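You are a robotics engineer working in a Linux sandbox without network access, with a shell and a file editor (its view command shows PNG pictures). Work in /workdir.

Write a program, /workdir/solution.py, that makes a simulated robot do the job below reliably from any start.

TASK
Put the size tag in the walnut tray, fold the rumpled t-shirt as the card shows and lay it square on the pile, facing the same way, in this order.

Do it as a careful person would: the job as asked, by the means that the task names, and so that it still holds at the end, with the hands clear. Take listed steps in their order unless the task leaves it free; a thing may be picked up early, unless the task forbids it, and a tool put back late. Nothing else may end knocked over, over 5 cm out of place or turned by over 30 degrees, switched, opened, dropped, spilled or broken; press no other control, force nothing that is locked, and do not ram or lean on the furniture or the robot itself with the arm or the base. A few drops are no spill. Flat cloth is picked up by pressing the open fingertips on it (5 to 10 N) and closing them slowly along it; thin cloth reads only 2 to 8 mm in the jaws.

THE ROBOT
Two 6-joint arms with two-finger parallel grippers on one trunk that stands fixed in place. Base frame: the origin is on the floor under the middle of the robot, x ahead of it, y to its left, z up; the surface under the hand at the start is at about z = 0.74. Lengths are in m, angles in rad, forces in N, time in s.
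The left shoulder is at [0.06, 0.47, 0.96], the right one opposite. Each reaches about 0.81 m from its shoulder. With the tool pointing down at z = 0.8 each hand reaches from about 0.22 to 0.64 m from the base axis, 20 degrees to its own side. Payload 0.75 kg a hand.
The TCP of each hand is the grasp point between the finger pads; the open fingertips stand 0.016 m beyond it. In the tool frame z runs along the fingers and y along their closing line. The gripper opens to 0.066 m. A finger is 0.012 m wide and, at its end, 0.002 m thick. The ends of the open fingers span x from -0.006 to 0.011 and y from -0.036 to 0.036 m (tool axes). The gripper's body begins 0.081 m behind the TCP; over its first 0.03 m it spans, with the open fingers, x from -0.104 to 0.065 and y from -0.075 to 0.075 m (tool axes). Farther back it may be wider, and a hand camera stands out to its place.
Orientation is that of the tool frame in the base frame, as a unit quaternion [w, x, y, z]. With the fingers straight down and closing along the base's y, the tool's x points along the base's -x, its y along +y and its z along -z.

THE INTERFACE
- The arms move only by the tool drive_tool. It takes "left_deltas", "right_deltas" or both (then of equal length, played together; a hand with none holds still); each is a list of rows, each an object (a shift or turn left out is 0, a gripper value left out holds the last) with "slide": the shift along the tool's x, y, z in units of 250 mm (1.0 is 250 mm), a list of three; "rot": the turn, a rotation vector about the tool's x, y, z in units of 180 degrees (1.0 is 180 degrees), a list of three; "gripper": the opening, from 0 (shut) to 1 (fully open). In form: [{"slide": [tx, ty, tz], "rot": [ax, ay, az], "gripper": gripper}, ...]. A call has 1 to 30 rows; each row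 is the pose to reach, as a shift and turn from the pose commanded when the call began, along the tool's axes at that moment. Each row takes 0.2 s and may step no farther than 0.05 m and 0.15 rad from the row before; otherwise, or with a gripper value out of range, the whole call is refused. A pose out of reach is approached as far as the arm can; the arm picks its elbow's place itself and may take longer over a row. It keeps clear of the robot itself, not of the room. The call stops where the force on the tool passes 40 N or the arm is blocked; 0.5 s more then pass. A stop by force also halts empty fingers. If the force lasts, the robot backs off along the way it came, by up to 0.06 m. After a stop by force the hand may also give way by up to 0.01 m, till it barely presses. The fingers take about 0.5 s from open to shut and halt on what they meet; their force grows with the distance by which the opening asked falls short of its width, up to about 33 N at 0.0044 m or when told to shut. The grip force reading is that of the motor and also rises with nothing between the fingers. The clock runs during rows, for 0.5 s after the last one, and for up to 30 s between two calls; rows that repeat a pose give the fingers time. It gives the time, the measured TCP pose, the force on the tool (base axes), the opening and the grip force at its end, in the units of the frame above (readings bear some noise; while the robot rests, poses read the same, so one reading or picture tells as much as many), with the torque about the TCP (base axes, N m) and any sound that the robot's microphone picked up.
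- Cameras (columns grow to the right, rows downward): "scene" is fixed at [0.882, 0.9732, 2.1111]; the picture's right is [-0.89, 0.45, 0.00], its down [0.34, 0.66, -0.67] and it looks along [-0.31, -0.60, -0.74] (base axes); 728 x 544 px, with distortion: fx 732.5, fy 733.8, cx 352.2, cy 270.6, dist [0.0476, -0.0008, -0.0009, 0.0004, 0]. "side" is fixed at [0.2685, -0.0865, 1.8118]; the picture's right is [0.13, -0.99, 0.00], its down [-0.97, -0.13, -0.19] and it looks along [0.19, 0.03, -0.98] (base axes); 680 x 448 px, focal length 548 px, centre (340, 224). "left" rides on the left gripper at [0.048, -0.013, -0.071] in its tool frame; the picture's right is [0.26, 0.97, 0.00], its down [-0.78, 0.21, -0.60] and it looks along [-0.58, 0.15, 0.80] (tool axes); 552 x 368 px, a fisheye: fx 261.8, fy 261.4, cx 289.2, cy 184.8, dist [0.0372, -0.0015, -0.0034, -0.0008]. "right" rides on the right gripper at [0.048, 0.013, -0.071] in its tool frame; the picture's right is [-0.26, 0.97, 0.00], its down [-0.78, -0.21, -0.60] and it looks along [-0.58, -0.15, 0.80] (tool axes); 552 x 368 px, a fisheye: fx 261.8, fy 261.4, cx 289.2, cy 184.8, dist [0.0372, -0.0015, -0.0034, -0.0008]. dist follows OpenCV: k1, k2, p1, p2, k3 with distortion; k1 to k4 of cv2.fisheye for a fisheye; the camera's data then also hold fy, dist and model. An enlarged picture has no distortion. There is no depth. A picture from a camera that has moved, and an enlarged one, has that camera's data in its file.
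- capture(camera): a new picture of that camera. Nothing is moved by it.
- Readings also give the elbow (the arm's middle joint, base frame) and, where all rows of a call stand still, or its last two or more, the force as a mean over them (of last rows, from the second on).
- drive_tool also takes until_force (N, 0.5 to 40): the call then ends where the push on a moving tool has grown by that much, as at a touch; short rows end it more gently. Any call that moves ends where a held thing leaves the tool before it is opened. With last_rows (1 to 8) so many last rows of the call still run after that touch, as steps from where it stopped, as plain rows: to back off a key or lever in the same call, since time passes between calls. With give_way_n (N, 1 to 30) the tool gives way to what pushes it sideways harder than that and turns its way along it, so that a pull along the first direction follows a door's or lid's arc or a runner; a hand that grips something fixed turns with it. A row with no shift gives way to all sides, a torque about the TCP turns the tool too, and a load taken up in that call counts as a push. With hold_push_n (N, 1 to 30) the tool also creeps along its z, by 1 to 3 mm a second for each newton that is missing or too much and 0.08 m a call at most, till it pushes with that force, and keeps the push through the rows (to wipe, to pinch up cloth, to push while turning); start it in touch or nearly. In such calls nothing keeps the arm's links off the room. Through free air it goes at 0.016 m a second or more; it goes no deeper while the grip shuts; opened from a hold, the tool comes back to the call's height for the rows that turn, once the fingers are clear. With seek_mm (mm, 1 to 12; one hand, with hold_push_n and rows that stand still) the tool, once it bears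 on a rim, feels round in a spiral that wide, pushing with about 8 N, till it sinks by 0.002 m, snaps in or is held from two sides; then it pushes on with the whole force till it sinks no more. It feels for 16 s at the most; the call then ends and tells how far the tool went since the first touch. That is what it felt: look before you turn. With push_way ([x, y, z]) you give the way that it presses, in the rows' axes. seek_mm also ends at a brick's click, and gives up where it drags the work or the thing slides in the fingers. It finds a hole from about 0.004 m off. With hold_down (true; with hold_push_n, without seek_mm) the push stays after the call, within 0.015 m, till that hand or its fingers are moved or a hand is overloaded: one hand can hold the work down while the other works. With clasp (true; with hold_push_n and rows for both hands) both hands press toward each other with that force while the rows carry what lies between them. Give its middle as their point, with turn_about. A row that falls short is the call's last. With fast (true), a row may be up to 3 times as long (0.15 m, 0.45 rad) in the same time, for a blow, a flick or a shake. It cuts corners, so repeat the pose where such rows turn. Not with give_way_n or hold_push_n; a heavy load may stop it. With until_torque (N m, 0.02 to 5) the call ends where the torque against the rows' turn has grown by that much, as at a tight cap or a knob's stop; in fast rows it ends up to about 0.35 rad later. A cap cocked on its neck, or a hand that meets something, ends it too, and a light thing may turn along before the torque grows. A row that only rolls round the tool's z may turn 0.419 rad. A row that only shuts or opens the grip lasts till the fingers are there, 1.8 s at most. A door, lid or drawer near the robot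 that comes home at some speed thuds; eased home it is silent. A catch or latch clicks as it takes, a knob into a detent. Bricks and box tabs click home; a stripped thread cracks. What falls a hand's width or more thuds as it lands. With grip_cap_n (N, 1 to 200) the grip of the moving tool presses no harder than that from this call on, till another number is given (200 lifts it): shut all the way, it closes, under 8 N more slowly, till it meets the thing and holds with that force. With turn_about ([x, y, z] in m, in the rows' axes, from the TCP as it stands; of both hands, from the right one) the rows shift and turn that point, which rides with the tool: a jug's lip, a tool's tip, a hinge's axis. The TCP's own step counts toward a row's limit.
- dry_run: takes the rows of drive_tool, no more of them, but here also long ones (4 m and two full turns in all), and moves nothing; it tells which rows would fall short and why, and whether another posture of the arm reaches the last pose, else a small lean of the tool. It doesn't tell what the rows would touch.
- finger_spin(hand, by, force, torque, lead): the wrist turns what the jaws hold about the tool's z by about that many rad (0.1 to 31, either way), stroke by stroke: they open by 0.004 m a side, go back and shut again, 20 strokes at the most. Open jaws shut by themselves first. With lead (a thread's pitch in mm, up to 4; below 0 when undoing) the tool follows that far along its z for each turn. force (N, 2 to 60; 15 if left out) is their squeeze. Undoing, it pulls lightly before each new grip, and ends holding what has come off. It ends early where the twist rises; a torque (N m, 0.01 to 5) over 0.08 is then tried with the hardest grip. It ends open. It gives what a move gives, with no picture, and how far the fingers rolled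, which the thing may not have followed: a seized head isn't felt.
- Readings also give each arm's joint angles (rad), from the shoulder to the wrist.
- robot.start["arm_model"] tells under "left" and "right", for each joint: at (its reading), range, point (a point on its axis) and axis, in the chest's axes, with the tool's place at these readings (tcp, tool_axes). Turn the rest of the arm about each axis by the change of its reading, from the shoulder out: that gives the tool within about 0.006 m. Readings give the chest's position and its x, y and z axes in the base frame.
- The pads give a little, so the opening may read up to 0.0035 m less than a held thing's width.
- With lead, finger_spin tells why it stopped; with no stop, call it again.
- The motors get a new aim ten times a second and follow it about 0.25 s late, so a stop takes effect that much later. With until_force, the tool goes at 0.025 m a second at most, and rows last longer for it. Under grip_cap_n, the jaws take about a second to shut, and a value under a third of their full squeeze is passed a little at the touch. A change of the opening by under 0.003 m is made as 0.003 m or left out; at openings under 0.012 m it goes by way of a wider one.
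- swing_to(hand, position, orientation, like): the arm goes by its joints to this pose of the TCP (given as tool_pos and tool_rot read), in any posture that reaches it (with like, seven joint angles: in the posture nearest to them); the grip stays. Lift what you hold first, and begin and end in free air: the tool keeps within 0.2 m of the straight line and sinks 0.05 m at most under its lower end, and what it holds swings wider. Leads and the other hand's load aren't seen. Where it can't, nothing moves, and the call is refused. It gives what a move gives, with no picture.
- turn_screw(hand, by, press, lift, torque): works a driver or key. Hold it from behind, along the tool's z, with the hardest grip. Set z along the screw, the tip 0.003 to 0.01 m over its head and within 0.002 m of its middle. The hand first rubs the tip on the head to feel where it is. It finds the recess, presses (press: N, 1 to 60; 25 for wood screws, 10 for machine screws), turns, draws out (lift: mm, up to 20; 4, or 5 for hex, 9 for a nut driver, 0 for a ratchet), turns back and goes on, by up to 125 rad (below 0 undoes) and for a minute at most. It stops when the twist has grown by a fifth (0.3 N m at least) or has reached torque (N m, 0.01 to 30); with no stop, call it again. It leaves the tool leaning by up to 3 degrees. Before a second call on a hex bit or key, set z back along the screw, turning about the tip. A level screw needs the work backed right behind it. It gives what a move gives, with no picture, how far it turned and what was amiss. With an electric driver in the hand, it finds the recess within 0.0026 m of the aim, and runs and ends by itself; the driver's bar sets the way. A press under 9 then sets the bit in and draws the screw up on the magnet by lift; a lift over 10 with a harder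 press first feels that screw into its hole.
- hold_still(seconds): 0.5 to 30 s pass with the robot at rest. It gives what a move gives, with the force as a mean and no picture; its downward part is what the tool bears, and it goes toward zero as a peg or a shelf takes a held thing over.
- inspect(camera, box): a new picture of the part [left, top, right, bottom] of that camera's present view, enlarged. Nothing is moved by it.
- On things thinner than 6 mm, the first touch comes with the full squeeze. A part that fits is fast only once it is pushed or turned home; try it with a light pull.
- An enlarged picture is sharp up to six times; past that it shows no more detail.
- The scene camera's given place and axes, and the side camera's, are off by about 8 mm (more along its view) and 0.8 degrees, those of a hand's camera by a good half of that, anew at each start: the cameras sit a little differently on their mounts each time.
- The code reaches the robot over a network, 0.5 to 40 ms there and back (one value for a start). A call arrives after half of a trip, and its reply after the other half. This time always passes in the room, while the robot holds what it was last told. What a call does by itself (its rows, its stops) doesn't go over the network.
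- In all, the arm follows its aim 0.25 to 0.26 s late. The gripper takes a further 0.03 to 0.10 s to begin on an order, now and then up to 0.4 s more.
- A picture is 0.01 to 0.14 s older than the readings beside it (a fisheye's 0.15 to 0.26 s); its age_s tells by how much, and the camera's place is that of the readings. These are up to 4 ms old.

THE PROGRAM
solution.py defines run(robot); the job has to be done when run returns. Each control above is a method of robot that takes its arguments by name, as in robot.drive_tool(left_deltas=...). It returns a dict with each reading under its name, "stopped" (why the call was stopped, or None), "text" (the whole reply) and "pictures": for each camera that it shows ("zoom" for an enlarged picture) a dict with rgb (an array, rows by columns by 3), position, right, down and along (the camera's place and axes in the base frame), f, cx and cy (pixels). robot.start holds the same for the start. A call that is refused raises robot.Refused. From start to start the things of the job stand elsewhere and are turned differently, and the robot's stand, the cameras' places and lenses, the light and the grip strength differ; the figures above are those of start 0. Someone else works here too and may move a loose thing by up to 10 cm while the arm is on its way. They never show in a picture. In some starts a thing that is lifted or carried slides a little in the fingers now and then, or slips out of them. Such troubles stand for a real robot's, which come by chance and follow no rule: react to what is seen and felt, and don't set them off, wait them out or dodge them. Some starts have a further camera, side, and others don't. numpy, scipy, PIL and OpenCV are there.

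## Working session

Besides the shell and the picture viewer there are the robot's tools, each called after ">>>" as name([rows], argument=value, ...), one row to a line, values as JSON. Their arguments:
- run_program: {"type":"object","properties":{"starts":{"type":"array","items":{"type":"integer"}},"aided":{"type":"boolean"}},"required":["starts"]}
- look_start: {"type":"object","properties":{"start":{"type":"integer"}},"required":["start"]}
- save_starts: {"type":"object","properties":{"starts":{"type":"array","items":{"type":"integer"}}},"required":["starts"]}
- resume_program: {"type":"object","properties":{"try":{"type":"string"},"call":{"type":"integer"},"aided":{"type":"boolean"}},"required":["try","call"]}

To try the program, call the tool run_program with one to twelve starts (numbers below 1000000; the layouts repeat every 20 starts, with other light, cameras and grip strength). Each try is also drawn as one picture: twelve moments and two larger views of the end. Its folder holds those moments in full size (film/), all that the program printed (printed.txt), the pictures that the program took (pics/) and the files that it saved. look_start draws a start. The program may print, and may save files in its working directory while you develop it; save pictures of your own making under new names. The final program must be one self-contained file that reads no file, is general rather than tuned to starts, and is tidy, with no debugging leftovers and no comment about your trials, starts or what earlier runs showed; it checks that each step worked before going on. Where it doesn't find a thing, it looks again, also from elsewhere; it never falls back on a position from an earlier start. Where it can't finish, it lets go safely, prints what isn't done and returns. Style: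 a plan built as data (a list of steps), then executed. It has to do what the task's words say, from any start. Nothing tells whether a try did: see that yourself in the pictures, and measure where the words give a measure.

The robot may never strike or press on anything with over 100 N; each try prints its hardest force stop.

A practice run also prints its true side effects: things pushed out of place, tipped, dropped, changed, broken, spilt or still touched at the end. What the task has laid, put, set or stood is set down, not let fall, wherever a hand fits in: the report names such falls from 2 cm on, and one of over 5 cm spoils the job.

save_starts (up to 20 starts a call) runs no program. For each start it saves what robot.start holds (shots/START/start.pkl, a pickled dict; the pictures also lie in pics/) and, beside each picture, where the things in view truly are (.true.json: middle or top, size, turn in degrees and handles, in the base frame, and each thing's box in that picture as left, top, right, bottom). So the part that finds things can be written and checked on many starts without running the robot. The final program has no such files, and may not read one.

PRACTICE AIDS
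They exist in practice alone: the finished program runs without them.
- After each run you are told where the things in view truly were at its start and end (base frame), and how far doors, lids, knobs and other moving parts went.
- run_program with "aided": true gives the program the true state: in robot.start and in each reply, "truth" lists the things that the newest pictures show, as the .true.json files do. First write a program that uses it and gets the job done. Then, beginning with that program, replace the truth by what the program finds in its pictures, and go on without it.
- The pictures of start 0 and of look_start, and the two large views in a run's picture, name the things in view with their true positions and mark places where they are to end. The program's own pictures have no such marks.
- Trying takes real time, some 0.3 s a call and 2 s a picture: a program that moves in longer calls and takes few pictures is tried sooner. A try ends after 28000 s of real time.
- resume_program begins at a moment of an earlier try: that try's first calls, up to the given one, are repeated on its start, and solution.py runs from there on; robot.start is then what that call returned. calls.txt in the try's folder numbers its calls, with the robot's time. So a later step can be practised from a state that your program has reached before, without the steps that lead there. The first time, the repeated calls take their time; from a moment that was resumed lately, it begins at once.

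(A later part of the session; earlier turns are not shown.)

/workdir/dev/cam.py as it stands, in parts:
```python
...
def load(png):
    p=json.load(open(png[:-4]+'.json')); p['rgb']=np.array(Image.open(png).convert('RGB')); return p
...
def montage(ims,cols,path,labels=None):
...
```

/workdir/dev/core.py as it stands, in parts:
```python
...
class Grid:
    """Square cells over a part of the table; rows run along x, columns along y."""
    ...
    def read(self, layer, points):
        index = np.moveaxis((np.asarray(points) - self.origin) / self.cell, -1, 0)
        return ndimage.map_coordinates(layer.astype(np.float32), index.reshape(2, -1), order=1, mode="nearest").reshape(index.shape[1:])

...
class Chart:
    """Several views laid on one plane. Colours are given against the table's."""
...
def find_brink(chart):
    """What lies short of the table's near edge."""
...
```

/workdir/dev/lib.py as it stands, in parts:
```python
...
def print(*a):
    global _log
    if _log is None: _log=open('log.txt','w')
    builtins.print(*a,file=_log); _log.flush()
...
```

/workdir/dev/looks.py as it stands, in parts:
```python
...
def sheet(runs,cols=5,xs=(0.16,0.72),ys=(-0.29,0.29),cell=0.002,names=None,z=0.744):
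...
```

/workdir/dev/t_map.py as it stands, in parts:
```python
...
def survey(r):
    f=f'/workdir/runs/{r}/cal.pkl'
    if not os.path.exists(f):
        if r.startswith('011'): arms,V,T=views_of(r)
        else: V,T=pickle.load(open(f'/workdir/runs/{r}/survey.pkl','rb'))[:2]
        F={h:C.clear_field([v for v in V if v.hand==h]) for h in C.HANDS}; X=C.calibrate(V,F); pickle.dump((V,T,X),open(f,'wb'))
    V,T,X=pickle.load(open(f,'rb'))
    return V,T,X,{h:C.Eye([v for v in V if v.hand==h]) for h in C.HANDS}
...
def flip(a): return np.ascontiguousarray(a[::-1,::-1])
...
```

View /workdir/start0/pics/000_scene.png

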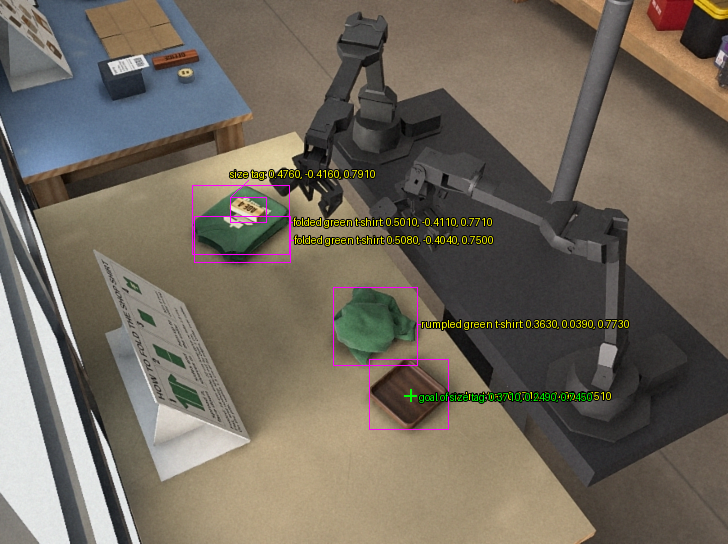

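```bash
cd /workdir/dev; cat mock.py looks.py brief.py t_b.py t_z.py t_tag.py obl.py; ls /workdir/runs | tr '\n' ' '; cat /workdir/shots/0/pics/*scene*.true.json | head -c 3000
```

```text
"""kinematic stand-in: replays a run's survey, then shows a drawn flat shirt; checks the row limits"""
import sys,os,pickle,runpy,numpy as np,cv2,types
sys.path.insert(0,'/workdir/dev')
import core as C
from scipy.spatial.transform import Rotation as Rot
class Refused(Exception): pass
class Mock:
    Refused=Refused
    def __init__(s,run,looks=None):
        s.V,s.T=pickle.load(open(f'/workdir/runs/{run}/cal.pkl','rb'))[:2]; s.k=0; s.t=0; s.looks=looks or []
        if 'shirt' not in s.T: s.T['shirt']=s.T['rumpled green t-shirt']
        s.pose={h:C.frame_of(C.mirrored(h,0.3,0.15,1.05,0,0)) for h in C.HANDS}; s.g={h:0.066 for h in C.HANDS}; s.start=s.state(); s.start['pictures']={}
        s.field={h:C.clear_field([v for v in s.V if v.hand==h]) for h in C.HANDS}; s.calls=0
    def state(s):
        d={'clock':round(s.t,1),'stopped':None,'text':''}
        for h in C.HANDS:
            p,R=s.pose[h]; p=p.copy(); p[2]=max(p[2]+0.005,0.757)
            d[h+'_tool_pos']=p; d[h+'_tool_rot']=np.roll(Rot.from_matrix(R).as_quat(),1); d[h+'_opening']=s.g[h]; d[h+'_force']=[0,0,0]; d[h+'_finger_force']=0; d[h+'_joint angles']=[0]*7
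        return d
    def drive_tool(s,**k):
        n=set(); s.calls+=1
        for h in C.HANDS:
            rows=k.get(h+'_deltas')
            if not rows: continue
            n.add(len(rows)); p0,R0=s.pose[h]; p,R=p0,R0
            for r in rows:
                q=p0+R0@np.array(r['slide'])*0.25; Q=R0@C.turn(np.array(r['rot'])*np.pi)
                if np.linalg.norm(q-p)>0.05 or np.linalg.norm(C.rotvec_of(R.T@Q))>0.15: raise Refused(f'step {h} {np.linalg.norm(q-p)} {np.linalg.norm(C.rotvec_of(R.T@Q))}')
                p,R=q,Q
                if 'gripper' in r: s.g[h]=max(0.003,r['gripper']*0.066)
            s.pose[h]=(p,R)
        assert len(n)==1 and max(n)<=30
        s.t+=0.5+0.2*max(n); return s.state()
    def inspect(s,**k): return {}
    def swing_to(s,**k): return s.state()
    def capture(s,camera):
        v=[v for v in s.V if v.hand==camera][min(s.k//2,len(s.V)//2-1)]; s.k+=1; T=dict(s.T); st=s.state(); p,R=st[camera+'_tool_pos'],s.pose[camera][1]; rgb=v.rgb
        if s.k<=len(s.V): p,R=v.arm.forward(v.joints)
        ax=v.mount_axes@R.T; pic=dict(rgb=rgb,position=p+R@v.mount_place,right=ax[0],down=ax[1],along=ax[2],f=v.focal[0],fy=v.focal[1],cx=v.centre[0],cy=v.centre[1],dist=v.lens[3::-1])
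        if s.k>len(s.V):
            w=C.View(camera,v.arm,pic,p,R); rgb=np.zeros_like(rgb); rgb[:]=(180,165,135)
            import inspect; name=[f.frame.f_locals.get('name') for f in inspect.stack(0) if f.function=='look']; name=name[0] if name else 'pass1'; N='N' in open('log.txt').read().split('edge')[1].split('\n')[1]
            half=np.array([(-.415,0),(-.415,.155),(-.17,.155),(-.175,.185),(-.09,.235),(-.025,.13),(-.003,.068),(.0135,.054),(0,0)]); xc=float(os.environ.get('XC',0.26)); F=C.Box((xc,0.0),np.pi,(1,1)); lo,hi=-1,1
            if name not in('pass1','shoulders'): half[:,0]=np.maximum(half[:,0],-0.215); F=C.Box((xc+0.02,0),np.pi,(1,1))
            if name=='side': lo=-0.1; F=C.Box((xc+0.1,0.0),-np.pi/2,(1,1))
            if name.startswith('z'): lo,hi=-0.0925,0.0925; F=C.Box((xc+0.24,-0.04),0,(1,1))
            P=np.r_[half,half[::-1]*[1,-1]]; P[:,1]=np.clip(P[:,1],lo,hi); P=F.world(*P.T); M=[[*F.middle,0.74]]*5
            def fill(P,col):
                P=np.vstack([np.linspace(a,b,12) for a,b in zip(P,np.roll(P,-1,0))]); cv2.fillPoly(rgb,[(8*w.pixels(np.c_[P,np.full(len(P),0.744)])).astype(np.int32)],col,shift=3)
            fill(P,(55,110,70))
            for a,b,c,d,_ in C.PRINT: fill(F.world(np.array([a,b,b,a]),np.array([c,c,d,d])),(230,225,200))
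            pic['rgb']=rgb
            T['shirt']=dict(T['shirt'],neck=M[4],own_corners=M[:4])
        return {'pictures':{camera:pic},'truth':list(T.values())}
if __name__=='__main__':
    d='/tmp/mock_start'+sys.argv[2]; os.makedirs(d,exist_ok=True); os.chdir(d); m=Mock(sys.argv[1])
    runpy.run_path('/workdir/solution.py')['run'](m); print('calls',m.calls,'t',m.t); print(open('log.txt').read()[-int(sys.argv[3]):])
from t_map import *
import sys
def load_looks(r):
    V,T,X,eyes=survey(r); out=[]
    for f in sorted(glob.glob(f'/workdir/runs/{r}/look*.pkl'),key=lambda f:int(f.split('look')[-1].split('_')[0])):
        W,T=pickle.load(open(f,'rb'))[:2]; out.append((f.split('look')[-1][:-4],W,T))
    return eyes,out
def sheet(runs,cols=5,xs=(0.16,0.72),ys=(-0.29,0.29),cell=0.002,names=None,z=0.744):
    ims=[];lab=[]
    for r in runs:
        eyes,L=load_looks(r); g=C.Grid(xs,ys,cell)
        if names: L=[l for l in L if any(n in l[0] for n in names)]
        for k in range(cols if not names else len(L)):
            if k<len(L):
                im=flip(rgb_of(g,L[k][1],eyes,z)); im=np.clip(im.astype(float)**0.85*2.6,0,255).astype(np.uint8); ims.append(im); lab.append(r[4:].replace('start','')+' '+L[k][0])
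            else: ims.append(np.zeros((4,4,3),np.uint8)); lab.append('')
    montage(ims,cols,'/workdir/v/a.png',lab)
if __name__=='__main__':
    sheet([f'{sys.argv[1]}_start{k}' for k in sys.argv[3:]],int(sys.argv[2]))
import sys,re
for r in sys.argv[1:]:
    out=[]
    for l in open(f'/workdir/runs/{r}/log.txt'):
        l=l.replace('array','').replace('np.float64','')
        if l.startswith('pinch'): out.append('p'+'/'.join(str(round(float(v)*1000,1)) for v in re.findall(r"': \(([\d.]+),",l)))
        elif l.startswith('draped'): out.append('d'+('' if 'True' in l else '!')+'/'.join(str(round(float(v)*1000,1)) for v in re.search(r'\[(.*?)\]',l)[1].split(',')))
        elif l.startswith('=='): out.append('\n  '+l.split()[1]+' top '+l.split()[-1])
        elif l.startswith(('print','box','end')): out.append(re.sub(r'[\s,]+',' ',re.sub(r'[()\[\]]','',l)).strip().replace('0.','.'))
        elif l.startswith('line'): out.append('line '+' '.join(v[:6] for v in l.split()[1:4]))
        elif l.startswith(('  note','  STOP')): out.append(l.strip()[:110])
    print(r,' '.join(out))
from looks import *
ims=[]
for r in ('019_start19','018_start19','022_start9'):
    V,T,X,eyes=survey(r); g=C.Grid((0.12,0.95),(-0.72,0.6),0.003); ch=C.Chart(g,V,eyes,0.742); B=C.find_brink(ch); print(r,B.world(1,0),B.angle)
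    im=flip(rgb_of(g,V,eyes)); cv2.polylines(im,[pix(g,B.world(1,np.array([-0.5,0.5])))],False,(255,0,255)); ims+=[im,flip(np.clip(128+np.dstack([ch.green*250,ch.green*250,ch.blue*600]),0,255).astype(np.uint8)),flip(np.clip(200+ch.light*120,0,255).astype(np.uint8))]
montage(ims,3,'/workdir/v/a.png')
for k in (13,33,53,11,31,8,28,7,27,1):
    eyes,L=load_looks(f'022_start{k}')
    for name,W,T in L:
        if 'half' in name or 'side' in name:
            g=C.Grid((0.14,0.82),(-0.3,0.4)); ch=C.Chart(g,W,eyes,0.747); m=[b for b in g.blobs(g.opened(ch.cloth,0.002)) if abs(g.xy[b].mean(0)[1])<0.2][0]; S=C.Shirt(ch,m)
            def top(w):
                try: return round(1000*S.extent(w)[1])
                except C.Failed: return None
            print(k,name,round(S.lower_edge(0.07)[0],3),[top(w) for w in (-0.14,-0.12,-0.1,-0.08,0,0.08,0.1,0.12,0.14)])
import numpy as np, core as C
from mock import Mock
b=C.Body(Mock('022_start13'))
course=[(0.15,0.36),(0.075,0.255),(-0.01,0.171),(0.08,0.116),(0.165,0.028),(0.185,0.03)]
for th in (-0.5,-0.25,0,0.2,0.4):
    print('theta',th)
    for x in (0.38,0.41,0.44,0.47,0.50):
        row=[]
        for y in (-0.22,-0.19,-0.16,-0.13,-0.10,-0.07):
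            B=C.Box((x,y),th,(0,0)); worst=0; last=0
            for a,u in course:
                w={'right':C.pose_at(B.world(0.066,a-0.105),0.782+u,th),'left':C.pose_at(B.world(-0.094,a-0.105),0.782+u,th-0.0)}
                w['left'][3]=b.arms['left'].bearing(B.middle)+np.clip(th-b.arms['left'].bearing(B.middle),-2.3,2.3)
                try: p=b._settled(w,0); last=max(np.linalg.norm(q[4:]) for q in p.values())
                except C.Failed: last=9
                worst=max(worst,last)
            row.append('%.2f/%.2f'%(worst,last))
        print('  x',x,*row)
from looks import *
ims=[];lab=[]
for r in ('022_start13','022_start31','022_start7','022_start1'):
    V,T,X,eyes=survey(r); c=np.array(T['top']['centre'][:2]); g=C.Grid.around(c,0.16,0.0008); ch=C.Chart(g,V,eyes,0.782)
    im=flip(rgb_of(g,V,eyes,0.782)); B=C.Box(c,np.radians(T['top']['yaw']+90),(0.229,0.189)); cv2.polylines(im,[pix(g,B.world(np.array([1,1,-1,-1])*0.1145,np.array([1,-1,-1,1])*0.0945))],True,(255,0,255)); ims.append(im); lab.append(r)
for r in ('022_start13','022_start31','022_start7','022_start1'):
    V,T,X,eyes=survey(r); c=np.array(T['walnut tray']['centre'][:2]); g=C.Grid.around(c,0.16,0.0008); ims.append(flip(rgb_of(g,V,eyes,0.755))); lab.append(r)
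montage(ims,4,'/workdir/v/a.png',lab)
"""oblique close-ups of a packet from the look views themselves"""
from looks import *
def rectified(v,c,size=0.19,n=380):
    place,axes=v.arm.camera(v); d=C.unit(c-place); r=C.unit(np.cross(d,[0,0,1])); u=np.cross(d,r); a,b=np.meshgrid(np.linspace(-size,size,n),np.linspace(-size*.8,size*.8,int(n*.8)))
    p=v.pixels(c+a[...,None]*r+b[...,None]*u).astype(np.float32); im=cv2.remap(v.rgb,p[...,0],p[...,1],cv2.INTER_CUBIC); return np.clip(im.astype(float)**0.85*2.6,0,255).astype(np.uint8)
if __name__=='__main__':
    ims=[];lab=[]
    for a in sys.argv[1:]:
        r,n=a.split(':'); eyes,L=load_looks(r); name,W,T=[l for l in L if n in l[0]][0]
        for v in W: ims.append(rectified(v,np.array(T['shirt']['centre']))); lab.append(a)
    montage(ims,4,'/workdir/v/a.png',lab)
002_start0 003_start0 004_start0 004_start10 004_start19 004_start8 005_start0 005_start10 005_start19 005_start7 005_start8 005_start9 006_start0 006_start27 006_start47 006_start7 007_start0 007_start13 007_start20 007_start33 007_start40 007_start53 008_start0 008_start13 008_start2 008_start20 008_start22 008_start33 009_start20 010_start13 011_start0 011_start12 011_start18 011_start27 011_start33 011_start6 014_start20 015_start11 015_start13 015_start26 015_start28 015_start31 015_start33 015_start46 015_start48 015_start51 015_start53 015_start6 015_start8 016_start13 016_start8 017_start11 017_start13 017_start16 017_start2 017_start28 017_start29 017_start31 017_start33 017_start48 017_start53 017_start8 017_start9 018_start11 018_start13 018_start18 018_start19 018_start28 018_start33 018_start38 018_start53 018_start7 018_start73 018_start8 018_start9 019_start11 019_start13 019_start19 019_start2 019_start27 019_start28 019_start29 019_start31 019_start51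 019_start7 019_start8 019_start9 020_start11 020_start13 020_start27 020_start28 020_start29 020_start31 020_start33 020_start48 020_start53 020_start7 020_start8 020_start9 021_start11 021_start13 021_start27 021_start28 021_start29 021_start31 021_start33 021_start48 021_start53 021_start7 021_start8 021_start9 022_start1 022_start11 022_start13 022_start27 022_start28 022_start29 022_start31 022_start33 022_start53 022_start7 022_start8 022_start9 {"time_s": 0.0, "things": [{"name": "size tag", "centre": [0.476, -0.416, 0.791], "size": [0.09, 0.04, 0.018], "yaw": -61.0, "tilt": 0, "foot_top_z": [0.782, 0.8], "box": [230, 197, 266, 222]}, {"name": "walnut tray", "top": [0.371, 0.249, 0.745], "size": [0.114, 0.114], "yaw": -74.0}, {"name": "rumpled green t-shirt", "centre": [0.363, 0.039, 0.773], "corners": [[0.259, 0.096, 0.751], [0.336, -0.075, 0.752], [0.444, 0.029, 0.81], [0.415, 0.139, 0.745]], "top_z": 0.843, "own_corners": [[0.317, -0.043, 0.742], [0.282, 0.13, 0.745], [0.353, 0.107, 0.741], [0.368, 0.018, 0.741]], "lies_open": 0.18, "neck": [0.375, 0.106, 0.742], "box": [333, 287, 417, 365]}, {"name": "folded green t-shirt", "centre": [0.501, -0.411, 0.771], "size": [0.189, 0.229, 0.021], "yaw": -66.0, "tilt": 0, "foot_top_z": [0.761, 0.782], "box": [192, 185, 289, 254]}, {"name": "folded green t-shirt", "centre": [0.508, -0.404, 0.75], "size": [0.189, 0.229, 0.021], "yaw": -68.0, "tilt": 0, "foot_top_z": [0.738, 0.762], "box": [194, 216, 290, 262]}, {"name": "walnut tray", "centre": [0.371, 0.249, 0.751], "size": [0.13, 0.13, 0.022], "yaw": -74.0, "tilt": 0, "foot_top_z": [0.74, 0.762], "box": [369, 359, 448, 429]}]}
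```

```bash
cd /workdir/dev; cat t_map.py; cat > t_b2.py <<'E'
from looks import *
import time
def step_scores(chart):
    grid=chart.grid
    ys=np.arange(-0.6,0.55,0.01); slopes=np.arange(-0.15,0.151,0.01); offsets=np.arange(0.13,0.36,0.003)
    xs=offsets[:,None,None]+slopes[:,None]*ys
    def layer(l,d): return grid.read(l,np.stack(np.broadcast_arrays(xs+d,ys),-1))
    step=np.clip(layer(chart.light,0.006)-layer(chart.light,-0.006),0,0.25)+np.clip(2*(layer(chart.blue,-0.006)-layer(chart.blue,0.006)),0,0.25)
    step*=(layer(chart.seen,-0.006)>0.9)
    return slopes,offsets,step.mean(-1)
import matplotlib
E
python3 -c "import matplotlib" ; cat > t_b2.py <<'E'
from looks import *
import time
ims=[];lab=[]
for r in ('011_start0','022_start1','017_start2','015_start6','022_start7','022_start8','022_start9','022_start29','022_start11','011_start12','022_start13','017_start16','018_start18','018_start19','019_start19'):
    V,T,X,eyes=survey(r); g=C.Grid((0.1,0.45),(-0.72,0.6),0.003); ch=C.Chart(g,V,eyes,0.742); B=C.find_brink(ch)
    ims+=[flip(np.clip(128+np.dstack([ch.green*250,ch.green*250,ch.blue*600]),0,255).astype(np.uint8)),flip(np.clip(200+ch.light*120,0,255).astype(np.uint8))]; lab+=[r,'']
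    pickle.dump(ch,open(f'/tmp/ch_{r}.pkl','wb'))
montage(ims,4,'/workdir/v/a.png',lab)
E
python3 t_b2.py
```

```text
from t_cal import *
import os,glob
def survey(r):
    f=f'/workdir/runs/{r}/cal.pkl'
    if not os.path.exists(f):
        if r.startswith('011'): arms,V,T=views_of(r)
        else: V,T=pickle.load(open(f'/workdir/runs/{r}/survey.pkl','rb'))[:2]
        F={h:C.clear_field([v for v in V if v.hand==h]) for h in C.HANDS}; X=C.calibrate(V,F); pickle.dump((V,T,X),open(f,'wb'))
    V,T,X=pickle.load(open(f,'rb'))
    return V,T,X,{h:C.Eye([v for v in V if v.hand==h]) for h in C.HANDS}
def rgb_of(grid,V,eyes,z=0.742):
    L=[grid.sample(v,v.rgb,z,eyes[v.hand].field) for v in V]; w=np.array([np.where(s>0.5,s,0)**24 for _,s in L])
    return ((np.array([l for l,_ in L])*w[...,None]).sum(0)/(w.sum(0)[...,None]+1e-20)).astype(np.uint8)
def flip(a): return np.ascontiguousarray(a[::-1,::-1])
def pix(grid,P): return np.round((np.array(grid.xy.shape[:2])-1-(np.asarray(P)[...,:2]-grid.origin)/grid.cell)[...,::-1]).astype(np.int32)
def edge(im,m,col): m=flip(m).astype(np.uint8); im[(m>0)&(cv2.erode(m,np.ones((3,3)))==0)]=col
if __name__=='__main__':
    ims=[]
    for r in ['014_start20','011_start6','011_start27','011_start12']:
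        V,T,X,eyes=survey(r); g=C.Grid((0.12,0.9),(-0.72,0.6),0.003); t0=time.time(); ch=C.Chart(g,V,eyes,0.742); print(r,len(X),eyes['left'].table,eyes['right'].table,time.time()-t0)
        im=flip(rgb_of(g,V,eyes)); edge(im,ch.footprint,(255,0,255)); ims.append(im)
        ims.append(flip(np.clip(128+np.dstack([ch.green*250,ch.green*250,ch.blue*300]),0,255).astype(np.uint8)))
        ims.append(flip(np.clip(200+ch.light*120,0,255).astype(np.uint8)))
    montage(ims,3,'../v/a.png')Traceback (most recent call last):
  File "<string>", line 1, in <module>
    import matplotlib
ModuleNotFoundError: No module named 'matplotlib'
```

View /workdir/v/a.png

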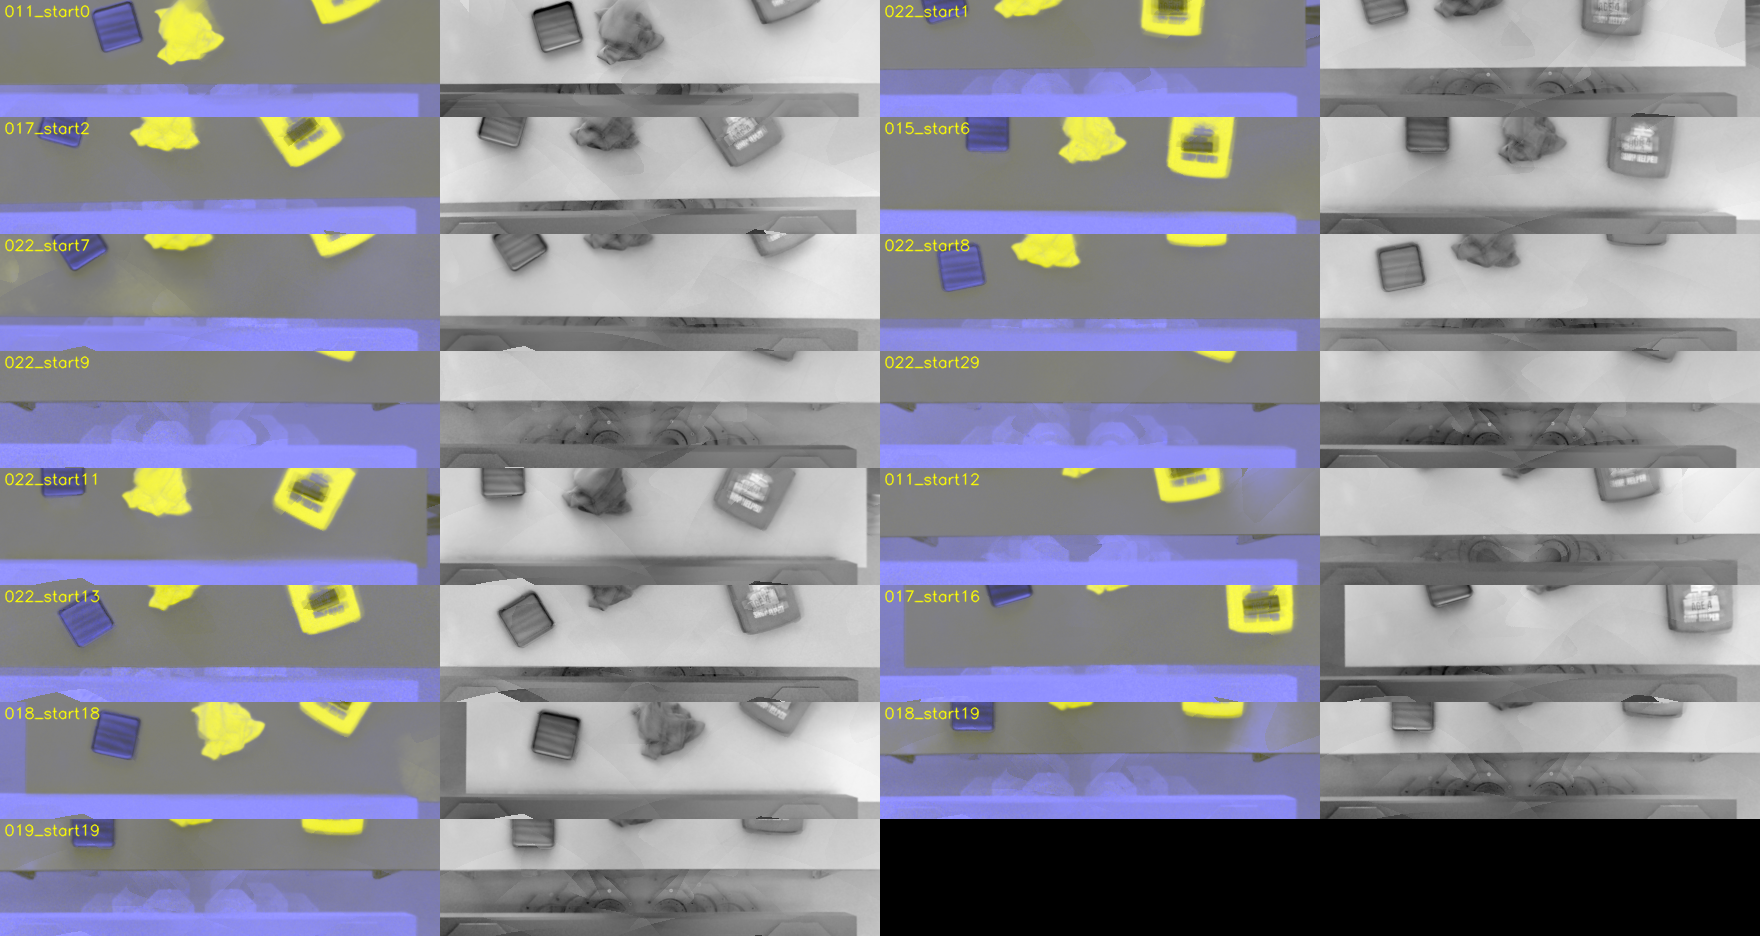

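```bash
cd /workdir/dev; cat > t_b3.py <<'E'
import pickle,glob,numpy as np,core as C
np.set_printoptions(precision=2,suppress=True,linewidth=220)
for f in sorted(glob.glob('/tmp/ch_*.pkl')):
    ch=pickle.load(open(f,'rb')); xs=ch.grid.xy[:,0,0]; l=np.percentile(ch.light,70,axis=1); e=xs[(l<-0.3)&(xs<0.36)].max(); print(f[8:-4],round(e,3),l[20:80:4])
E
python3 t_b3.py; cat t_cal.py | head -30; python3 - <<'E'
import json,glob
for k in range(20):
    T=json.load(open(glob.glob(f'/workdir/shots/{k}/pics/*scene*.true.json')[0]))['things']
    d={}
    for t in T:
        if 'centre' in t: d.setdefault(t['name'][:6],t)
    print(k,*[f"{n} {t['centre'][:2]} {t.get('yaw','')}" for n,t in d.items()])
E
```

```text
011_start0 0.196 [-0.51 -0.37 -0.43 -0.51  0.09  0.1   0.09  0.09  0.08  0.09  0.07  0.07  0.06  0.06  0.04]
011_start12 0.247 [-0.7  -0.52 -0.49 -0.52 -0.53 -0.56 -0.6  -0.59  0.05  0.05  0.05  0.05  0.05  0.05  0.05]
015_start6 0.172 [-0.58 -0.3  -0.15 -0.06 -0.02  0.    0.01  0.02  0.03  0.02  0.02  0.02  0.01  0.02  0.01]
017_start16 0.208 [-0.63 -0.55 -0.66 -0.7  -0.36 -0.05 -0.03 -0.02 -0.02 -0.02 -0.01 -0.01 -0.   -0.   -0.01]
017_start2 0.19 [-0.39 -0.4  -0.4  -0.14  0.    0.12  0.12  0.12  0.12  0.13  0.12  0.11  0.1   0.06  0.05]
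018_start18 0.175 [-0.6  -0.5  -0.19  0.01  0.05  0.08  0.1   0.1   0.11  0.11  0.1   0.09  0.08  0.06  0.04]
018_start19 0.295 [-0.28 -0.67 -0.68 -0.62 -0.56 -0.52 -0.44 -0.43 -0.41 -0.46 -0.55 -0.53  0.08  0.06  0.05]
019_start19 0.298 [-0.37 -0.66 -0.66 -0.62 -0.54 -0.5  -0.4  -0.38 -0.36 -0.4  -0.49 -0.5   0.06  0.05  0.05]
022_start1 0.244 [-0.57 -0.48 -0.5  -0.51 -0.49 -0.47 -0.45 -0.31  0.1   0.08  0.07  0.07  0.07  0.06  0.05]
022_start11 0.172 [-0.51 -0.31 -0.21 -0.06 -0.02  0.01  0.02  0.04  0.04  0.04  0.03  0.03  0.02  0.01  0.01]
022_start13 0.202 [-0.58 -0.76 -0.57 -0.57  0.06  0.08  0.09  0.09  0.08  0.07  0.06  0.05  0.04  0.02  0.02]
022_start29 0.295 [-0.43 -0.79 -0.78 -0.66 -0.59 -0.56 -0.46 -0.44 -0.42 -0.47 -0.55 -0.58  0.03  0.03  0.03]
022_start7 0.196 [-0.65 -0.58 -0.54 -0.52  0.04  0.07  0.08  0.08  0.07  0.07  0.06  0.05  0.05  0.06  0.04]
022_start8 0.196 [-0.71 -0.45 -0.44 -0.33  0.07  0.08  0.09  0.08  0.08  0.07  0.06  0.05  0.04  0.03  0.03]
022_start9 0.295 [-0.7  -0.5  -0.5  -0.48 -0.44 -0.44 -0.42 -0.4  -0.41 -0.46 -0.52 -0.53  0.06  0.06  0.06]
import core as C, pickle, numpy as np, cv2, time, sys
from cam import montage
np.set_printoptions(precision=2,suppress=True,linewidth=200)
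def views_of(r,ks=None):
    D=pickle.load(open(f'/workdir/runs/{r}/data.pkl','rb')); arms={h:C.Arm(h) for h in C.HANDS}; V=[]; T={}
    for k,d in enumerate(D):
        for h in C.HANDS:
            for t in (d['truth'][h]['things'] if isinstance(d['truth'][h],dict) else d['truth'][h]):
                if 'top' not in t: T[t['name'] if not t['name'].startswith('folded') else 'top' if t['centre'][2]>0.76 else 'bottom']=t
            if ks is None or k in ks: V.append(C.View(h,arms[h],d['pics'][h],np.array(d['read'][h+'_tool_pos']),C.from_quaternion(np.array(d['read'][h+'_tool_rot']))))
    return arms,V,T
def rect(t,z):
    a=np.radians(t['yaw']); u=np.array([np.cos(a),np.sin(a)]); v=np.array([-u[1],u[0]]); c=np.array(t['centre'][:2]); s=t['size']
    return np.array([[*(c+i*s[0]/2*u+j*s[1]/2*v),z] for i,j in((1,1),(1,-1),(-1,-1),(-1,1))])
def patch(v,c,z,half,n=160):
    g=np.linspace(half,-half,n); X,Y=np.meshgrid(c[0]+g,c[1]+g,indexing='ij'); uv=v.pixels(np.dstack([X,Y,X*0+z])).astype(np.float32)
    return cv2.remap(v.rgb,uv[...,0],uv[...,1],cv2.INTER_CUBIC),lambda P:np.c_[(c[1]+half-P[:,1]),(c[0]+half-P[:,0])]/(2*half)*(n-1)
if __name__=='__main__':
  ims=[]
  for r in ['011_start0','011_start6','011_start27','011_start12','011_start33','011_start18']:
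    arms,V,T=views_of(r); t0=time.time(); F={h:C.clear_field([v for v in V if v.hand==h]) for h in C.HANDS}; X=C.calibrate(V,F)
    print(r,len(X),round(time.time()-t0,1))
    for h in C.HANDS: e=arms[h].errors; print('   ',np.degrees(e[:9]).round(1),(e[9:]*1000).round(1))
    tag=T['size tag']; m=np.linalg.norm(X[:,:2]-tag['centre'][:2],axis=1)<0.02; print('    tag z',np.median(X[m,2]).round(4),m.sum())
    ims.append(cv2.resize(np.where(F['left'][...,None],V[6].rgb,V[6].rgb//2+np.uint8([100,0,0])),(240,160))[:,40:200])
    oc=np.array(T['rumpled green t-shirt']['own_corners'])
    for v,c,z,half,P in [(V[1],tag['centre'],0.8,0.07,rect(tag,0.8)),(V[7],tag['centre'],0.8,0.07,rect(tag,0.8)),(V[21],tag['centre'],0.8,0.07,rect(tag,0.8)),(V[2],T['walnut tray']['centre'],0.762,0.1,rect(T['walnut tray'],0)),(V[6],T['walnut tray']['centre'],0.762,0.1,rect(T['walnut tray'],0)),(V[8],oc[1],0.745,0.05,oc[1:2]),(V[10],oc[1],0.745,0.05,oc[1:2])]:
        im,f=patch(v,c,z,half); q=f(P)
        for p in q: cv2.circle(im,tuple(np.round(p).astype(int).tolist()),2,(255,0,255),-1)
        ims.append(im)
0 size t [0.476, -0.416] -61.0 rumple [0.363, 0.039]  folded [0.501, -0.411] -66.0 walnut [0.371, 0.249] -74.0
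1 size t [0.428, -0.279] -91.0 rumple [0.498, 0.158]  walnut [0.458, 0.407] -74.0 folded [0.452, -0.287] -95.0
2 size t [0.398, -0.316] -54.0 rumple [0.441, 0.088]  folded [0.421, -0.307] -59.0 walnut [0.437, 0.401] -106.0
3 size t [0.389, -0.249] -108.0 rumple [0.364, 0.058]  walnut [0.353, 0.361] -57.0 folded [0.409, -0.263] -113.0 foldin [0.748, -0.122] -111.0
4 size t [0.543, -0.336] -91.0 rumple [0.561, 0.097]  walnut [0.498, 0.335] -127.0 folded [0.568, -0.344] -95.0
5 size t [0.429, -0.423] -105.0 rumple [0.489, -0.126]  folded [0.45, -0.436] -109.0 walnut [0.339, 0.183] -120.0
6 size t [0.363, -0.355] -92.0 rumple [0.414, -0.03]  walnut [0.411, 0.28] -89.0 folded [0.387, -0.363] -96.0
7 size t [0.484, -0.407] -59.0 rumple [0.49, 0.068]  folded [0.509, -0.4] -63.0 walnut [0.416, 0.365] -57.0
8 size t [0.501, -0.35] -86.0 rumple [0.443, 0.085]  walnut [0.351, 0.353] -79.0 folded [0.525, -0.356] -91.0 foldin [0.743, 0.002] -81.0
9 size t [0.524, -0.396] -105.0 rumple [0.578, 0.055]  folded [0.546, -0.409] -110.0
10 size t [0.53, -0.365] -96.0 rumple [0.545, -0.029]  walnut [0.401, 0.24] -79.0
11 size t [0.372, -0.328] -113.0 rumple [0.397, 0.12]  walnut [0.424, 0.411] -88.0 folded [0.391, -0.344] -117.0
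12 size t [0.434, -0.321] -75.0 rumple [0.53, -0.016]  folded [0.459, -0.321] -80.0 walnut [0.531, 0.261] -69.0
13 size t [0.394, -0.37] -67.0 rumple [0.482, 0.085]  folded [0.419, -0.367] -72.0 walnut [0.341, 0.335] -58.0
14 size t [0.461, -0.266] -88.0 rumple [0.458, 0.023]  folded [0.485, -0.272] -93.0 walnut [0.414, 0.284] -110.0
15 size t [0.39, -0.269] -110.0 rumple [0.42, 0.097]  walnut [0.365, 0.281] -120.0 folded [0.41, -0.284] -115.0
16 size t [0.379, -0.529] -82.0 rumple [0.516, -0.103]  walnut [0.451, 0.214] -74.0 folded [0.404, -0.533] -87.0 foldin [0.756, -0.273] -80.0
17 size t [0.47, -0.451] -99.0 rumple [0.552, -0.068]  walnut [0.367, 0.094] -105.0 folded [0.493, -0.462] -103.0
18 size t [0.459, -0.404] -115.0 rumple [0.386, -0.077]  folded [0.477, -0.421] -120.0 walnut [0.346, 0.251] -102.0
19 size t [0.489, -0.399] -88.0 rumple [0.527, -0.002]  walnut [0.429, 0.316] -91.0 folded [0.514, -0.405] -92.0
```

```bash
cd /workdir/dev; python3 brief.py 022_start13 022_start33 022_start53 022_start11 022_start31 022_start28 022_start8 022_start27 022_start1 | cut -c1-220; python3 -c "
from looks import *
sheet(['022_start%d'%k for k in (33,31,28,27,13)],cols=4,xs=(0.17,0.72),ys=(-0.27,0.33),names=['pass1','half','side','z1'],cell=0.0018)"
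```

```text
022_start13 p3.3/3.1 d2.9/2.9 
  pass1 top 0.78 print .95 .06 .3252 -.0701 -168.5 -.3589 .2705 .002 p3.5/2.4 d3.1/2.4 
  shoulders top 0.766 print .94 .04 .2313 .0042 176.2 -.4262 -.016 .0032 p2.4/2.0 d2.6/2.0 
  half top 0.779 print .91 .06 .2725 .0071 178.5 -.2087 -.0546 .0013 line -0.1 -0.034 -0.185 p4.0/5.5 d3.5/5.1 
  side top 0.782 print .87 .08 .3502 -.0035 -92.4 -.2223 -.0895 .0016 line 0.087 -0.042 -0.211 p4.4/5.9 d4.0/5.5 end .3038 .0395 .4751 .0461 
  z1 top 0.796 print .83 .22 .5273 -.0152 2.3 -.2277 -.0027 .0065 box .4233 -.0234 5.1 .2429 .1944 -.13 -.102 .1283 .1014 neck .1043 -.0012 line 0.0812 -0.044 -0.210 p5.1/6.4 d4.6/6.2 end .3045 .0395 .4748 .0419 
  z2 top 0.792 print .9 .22 .5131 -.0054 1.7 -.2331 -.0478 .0097 box .4045 -.0191 1.0 .2505 .203 -.1287 -.1082 .1302 .1042 neck .1089 .0118
022_start33 p2.4/3.1 d2.2/2.9 
  pass1 top 0.777 print .93 .06 .3297 -.0615 -169.3 -.3575 .1608 .0042 p2.4/2.2 d2.4/2.2 
  half top 0.769 print .94 .06 .2672 .0074 179.5 -.2142 -.0683 .0012 line -0.1 -0.034 -0.190 p3.5/4.6 p7.7 d4.8/4.4 
  side top 0.776 print .93 .05 .3542 .0088 -88.0 -.2253 -.1723 .0043 line 0.087 -0.045 -0.214 p3.5/4.2 p4.8 d4.6/4.0 end .3034 .041 .4756 .0443 
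  z1 top 0.777 print .9 .09 .5284 -.0179 -.9 -.2377 .0072 .0102 box .4135 -.0285 2.4 .2436 .191 -.1288 -.098 .1345 .1001 neck .1152 .0058
022_start53 p3.5/3.2 d2.9/3.2 
  pass1 top 0.767 print .93 .03 .3236 -.0796 -167.2 -.3551 .2391 .0037 p4.6/4.1 d3.2/2.0 
  shoulders top 0.769 print .92 .05 .2244 .0193 172.9 -.4096 -.0122 .0023 p3.5/3.2 d2.9/1.2 
  half top 0.776 print .9 .04 .2673 .0103 175.8 -.2173 -.0131 .0015 line -0.1 -0.034 -0.198 p4.9/3.8 p2.9 p5.5 d4.1/4.9 
  side top 0.785 print .9 .06 .3245 .0013 -93.7 -.2333 -.1387 .002 line 0.087 -0.062 -0.222 p4.1/3.5 p3.8 p4.3 d3.8/4.1 end .3065 .0403 .4732 .0421 
  z1 top 0.804 print .88 .05 .5336 .003 3.8 -.2451 .2251 .0064 box .4206 -.0223 2.7 .2523 .1962 -.1478 -.1019 .1321 .1061 neck .1141 .0199
022_start11 p2.7/4.3 d2.3/4.3 
  pass1 top 0.775 print .94 .05 .3246 -.0474 -167.5 -.3466 .1112 .0017 p3.1/3.1 d2.7/2.7 
  shoulders top 0.77 print .94 .07 .1812 .0369 178.2 -.4113 .0106 .0034 p2.7/2.7 d2.7/2.3 
  half top 0.782 print .94 .06 .2759 .0556 175.9 -.2085 -.0291 .0011 line -0.1 -0.034 -0.185 p4.7/5.5 d4.3/5.1 
  side top 0.768 print .92 .07 .3583 -.0107 -89.7 -.2088 -.044 .0042 line 0.087 -0.034 -0.190 p4.7/5.1 d4.3/4.7 end .3114 .0804 .4711 .083 
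  z1 top 0.784 print .91 .02 .5108 .0338 5.8 -.2116 -.0359 .0081 box .4063 .0224 4.4 .215 .1876 -.1097 -.0968 .1202 .0959 neck .1051 .0033 line 0.0810 -0.034 -0.194 p7.8/4.7 d7.4/4.3 end .3088 .0784 .4712 .083 
  z2 top 0.779 print .92 .06 .5047 .0165 -.6 -.2094 -.0138 .0034 box .4031 .0137 -.5 .2145 .1804 -.1091 -.092 .1193 .092 neck .1015 .0036
022_start31 p2.3/6.5 d2.3/5.8 
  pass1 top 0.783 print .9 .11 .3309 .0115 -179.3 -.3405 -.0309 .0027 p2.3/2.9 d2.3/2.9 
  half top 0.771 print .9 .09 .2752 .0334 -176.7 -.2057 -.0135 .0013 line -0.1 -0.034 -0.186 p5.6/6.1 d4.9/5.0 
  side top 0.775 print .92 .04 .3506 .0017 -88.1 -.2086 .0244 .0029 line 0.087 -0.034 -0.185 p4.3/6.1 d4.0/5.6 end .3109 .0789 .4684 .0847 
  z1 top 0.787 print .88 .05 .5096 .0296 4.9 -.2096 .0614 .0037 box .413 .0232 .6 .2233 .1844 -.1146 -.0955 .1167 .0949 neck .0967 .0055 line 0.0817 -0.034 -0.185 p4.1/5.8 d4.0/5.6 end .3111 .0783 .4685 .0822 
  z2 top 0.783 print .94 .02 .4925 .0362 1.8 -.2034 .0023 .0023 box .4033 .0152 2.5 .2254 .2033 -.1144 -.1061 .1166 .1053 neck .09 .0172
022_start28 p2.1/7.5 d2.0/3.4 
  pass1 top 0.769 print .93 .02 .2803 -.0754 -17.9 -.3577 .1484 .003 p3.2/2.4 d2.7/2.0 
  half top 0.777 print .94 .04 .2788 .0099 174.9 -.2049 -.0133 .0021 line -0.1 -0.034 -0.181 p6.2/6.0 d4.4/4.7 
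  side top 0.772 print .95 .04 .3497 -.0029 -91.0 -.2026 -.0986 .0032 line 0.087 -0.034 -0.190 p3.3/3.3 p4.4/6.5 d4.2/6.0 end .3127 .0415 .4684 .0444 
  z1 top 0.776 print .93 .05 .5061 -.0272 -3.0 -.2005 -.0169 .0047 box .4111 -.0253 .3 .2117 .1922 -.1116 -.0985 .1192 .0994 neck .095 -.0025 line 0.0808 -0.034 -0.165 p5.4/7.4 d5.0/7.2 end .3238 .0383 .4547 .0482 
  z2 top 0.781 print .94 .06 .4804 -.0042 2.2 -.1935 -.0311 .0033 box .3919 -.014 4.5 .2079 .1921 -.1068 -.1001 .1105 .101 neck .0891 .0028
022_start8 p6.7/3.2 d2.4/3.0 
  pass1 top 0.776 print .94 .05 .3105 -.0043 177.5 -.3297 -.0483 .0021 p4.3/2.7 d3.5/2.4 
  shoulders top 0.768 print .95 .06 .1918 -.0129 179.0 -.416 .0226 .0012 p2.4/3.2 d2.4/3.2 
  half top 0.776 print .92 .07 .2812 -.007 -179.5 -.2049 -.0165 .0011 line -0.1 -0.034 -0.183 p3.2/4.9 p3.5 p5.9 d3.5/4.1 
  side top 0.778 print .92 .06 .3621 .0129 -79.5 -.2151 -.0724 .0023 line 0.087 -0.034 -0.197 p3.8/6.2 p5.1 d5.1/4.6 end .3088 .0434 .4754 .045 
  z1 top 0.781 print .92 .04 .5181 -.0193 -1.3 -.2205 -.0605 .0048 box .4171 -.0239 -.7 .2384 .1979 -.1219 -.1004 .1266 .1039 neck .1009 .0058 line 0.0800 -0.034 -0.182 p3.5/6.5 p3.8 p4.1 d3.8/6.2 end .31 .0386 .4707 .04
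  z2 top 0.783 print .93 .06 .4952 -.0127 -5.0 -.2199 -.0011 .011 box .3943 -.0191 -.4 .2388 .2063 -.1206 -.1073 .1274 .1073 neck .1008 .007
022_start27 p7.3/3.2 d2.7/3.0 
  pass1 top 0.775 print .95 .06 .3036 .0165 178.9 -.3437 .0744 .0013 p2.4/3.5 d2.4/3.5 
  half top 0.773 print .95 .05 .2769 .0283 177.8 -.2075 -.0368 .002 line -0.1 -0.034 -0.181 p3.8/6.7 p7.8 d7.6/5.4 
  side top 0.77 print .94 .03 .3635 .0023 -84.3 -.2036 -.0688 .004 line 0.087 -0.034 -0.188 p4.9/4.3 d4.3/4.1 end .3139 .04 .4668 .0448 
  z1 top 0.789 print .89 .13 .5014 -.0231 -2.1 -.2175 .0643 .01 box .3972 -.0262 1.2 .2313 .1852 -.1196 -.1028 .1185 .0957 neck .1043 .0008 line 0.0735 -0.034 -0.188 p1.9/6.2 p2.4 p3.2 d3.0/4.9 end .3101 .0408 .4691 .044
  z2 top 0.78 print .92 .07 .4928 -.0037 1.3 -.2129 .2107 .0241 box .3899 -.0348 6.8 .2134 .2038 -.1229 -.1098 .1234 .109 neck .1058 .0187
022_start1 STOPPED drive_tool 35.5 stopped in row 1 (right hand): the force on the tool passed its limit at 40 N (the rea p3.4/4.8 d3.0/4.6 
  pass1 top 0.772 print .94 .05 .3248 -.014 -166.5 -.3758 .1126 .0018 p4.2/2.9 d3.7/1.9 
  shoulders top 0.767 print .92 .04 .2336 .0556 -178.9 -.4164 -.0641 .0024 p4.2/2.9 d4.2/2.9 
  half top 0.772 print .93 .03 .2841 .0704 177.6 -.2015 -.0625 .001 line -0.1 -0.034 -0.180 p7.2/6.4 d6.7/5.1 
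  side top 0.777 print .93 .05 .3453 -.0021 -88.6 -.2028 -.0433 .0022 line 0.087 -0.034 -0.186 p4.6/6.1 d3.8/4.6 end .3082 .0776 .4685 .0822 
  z1 top 0.782
```

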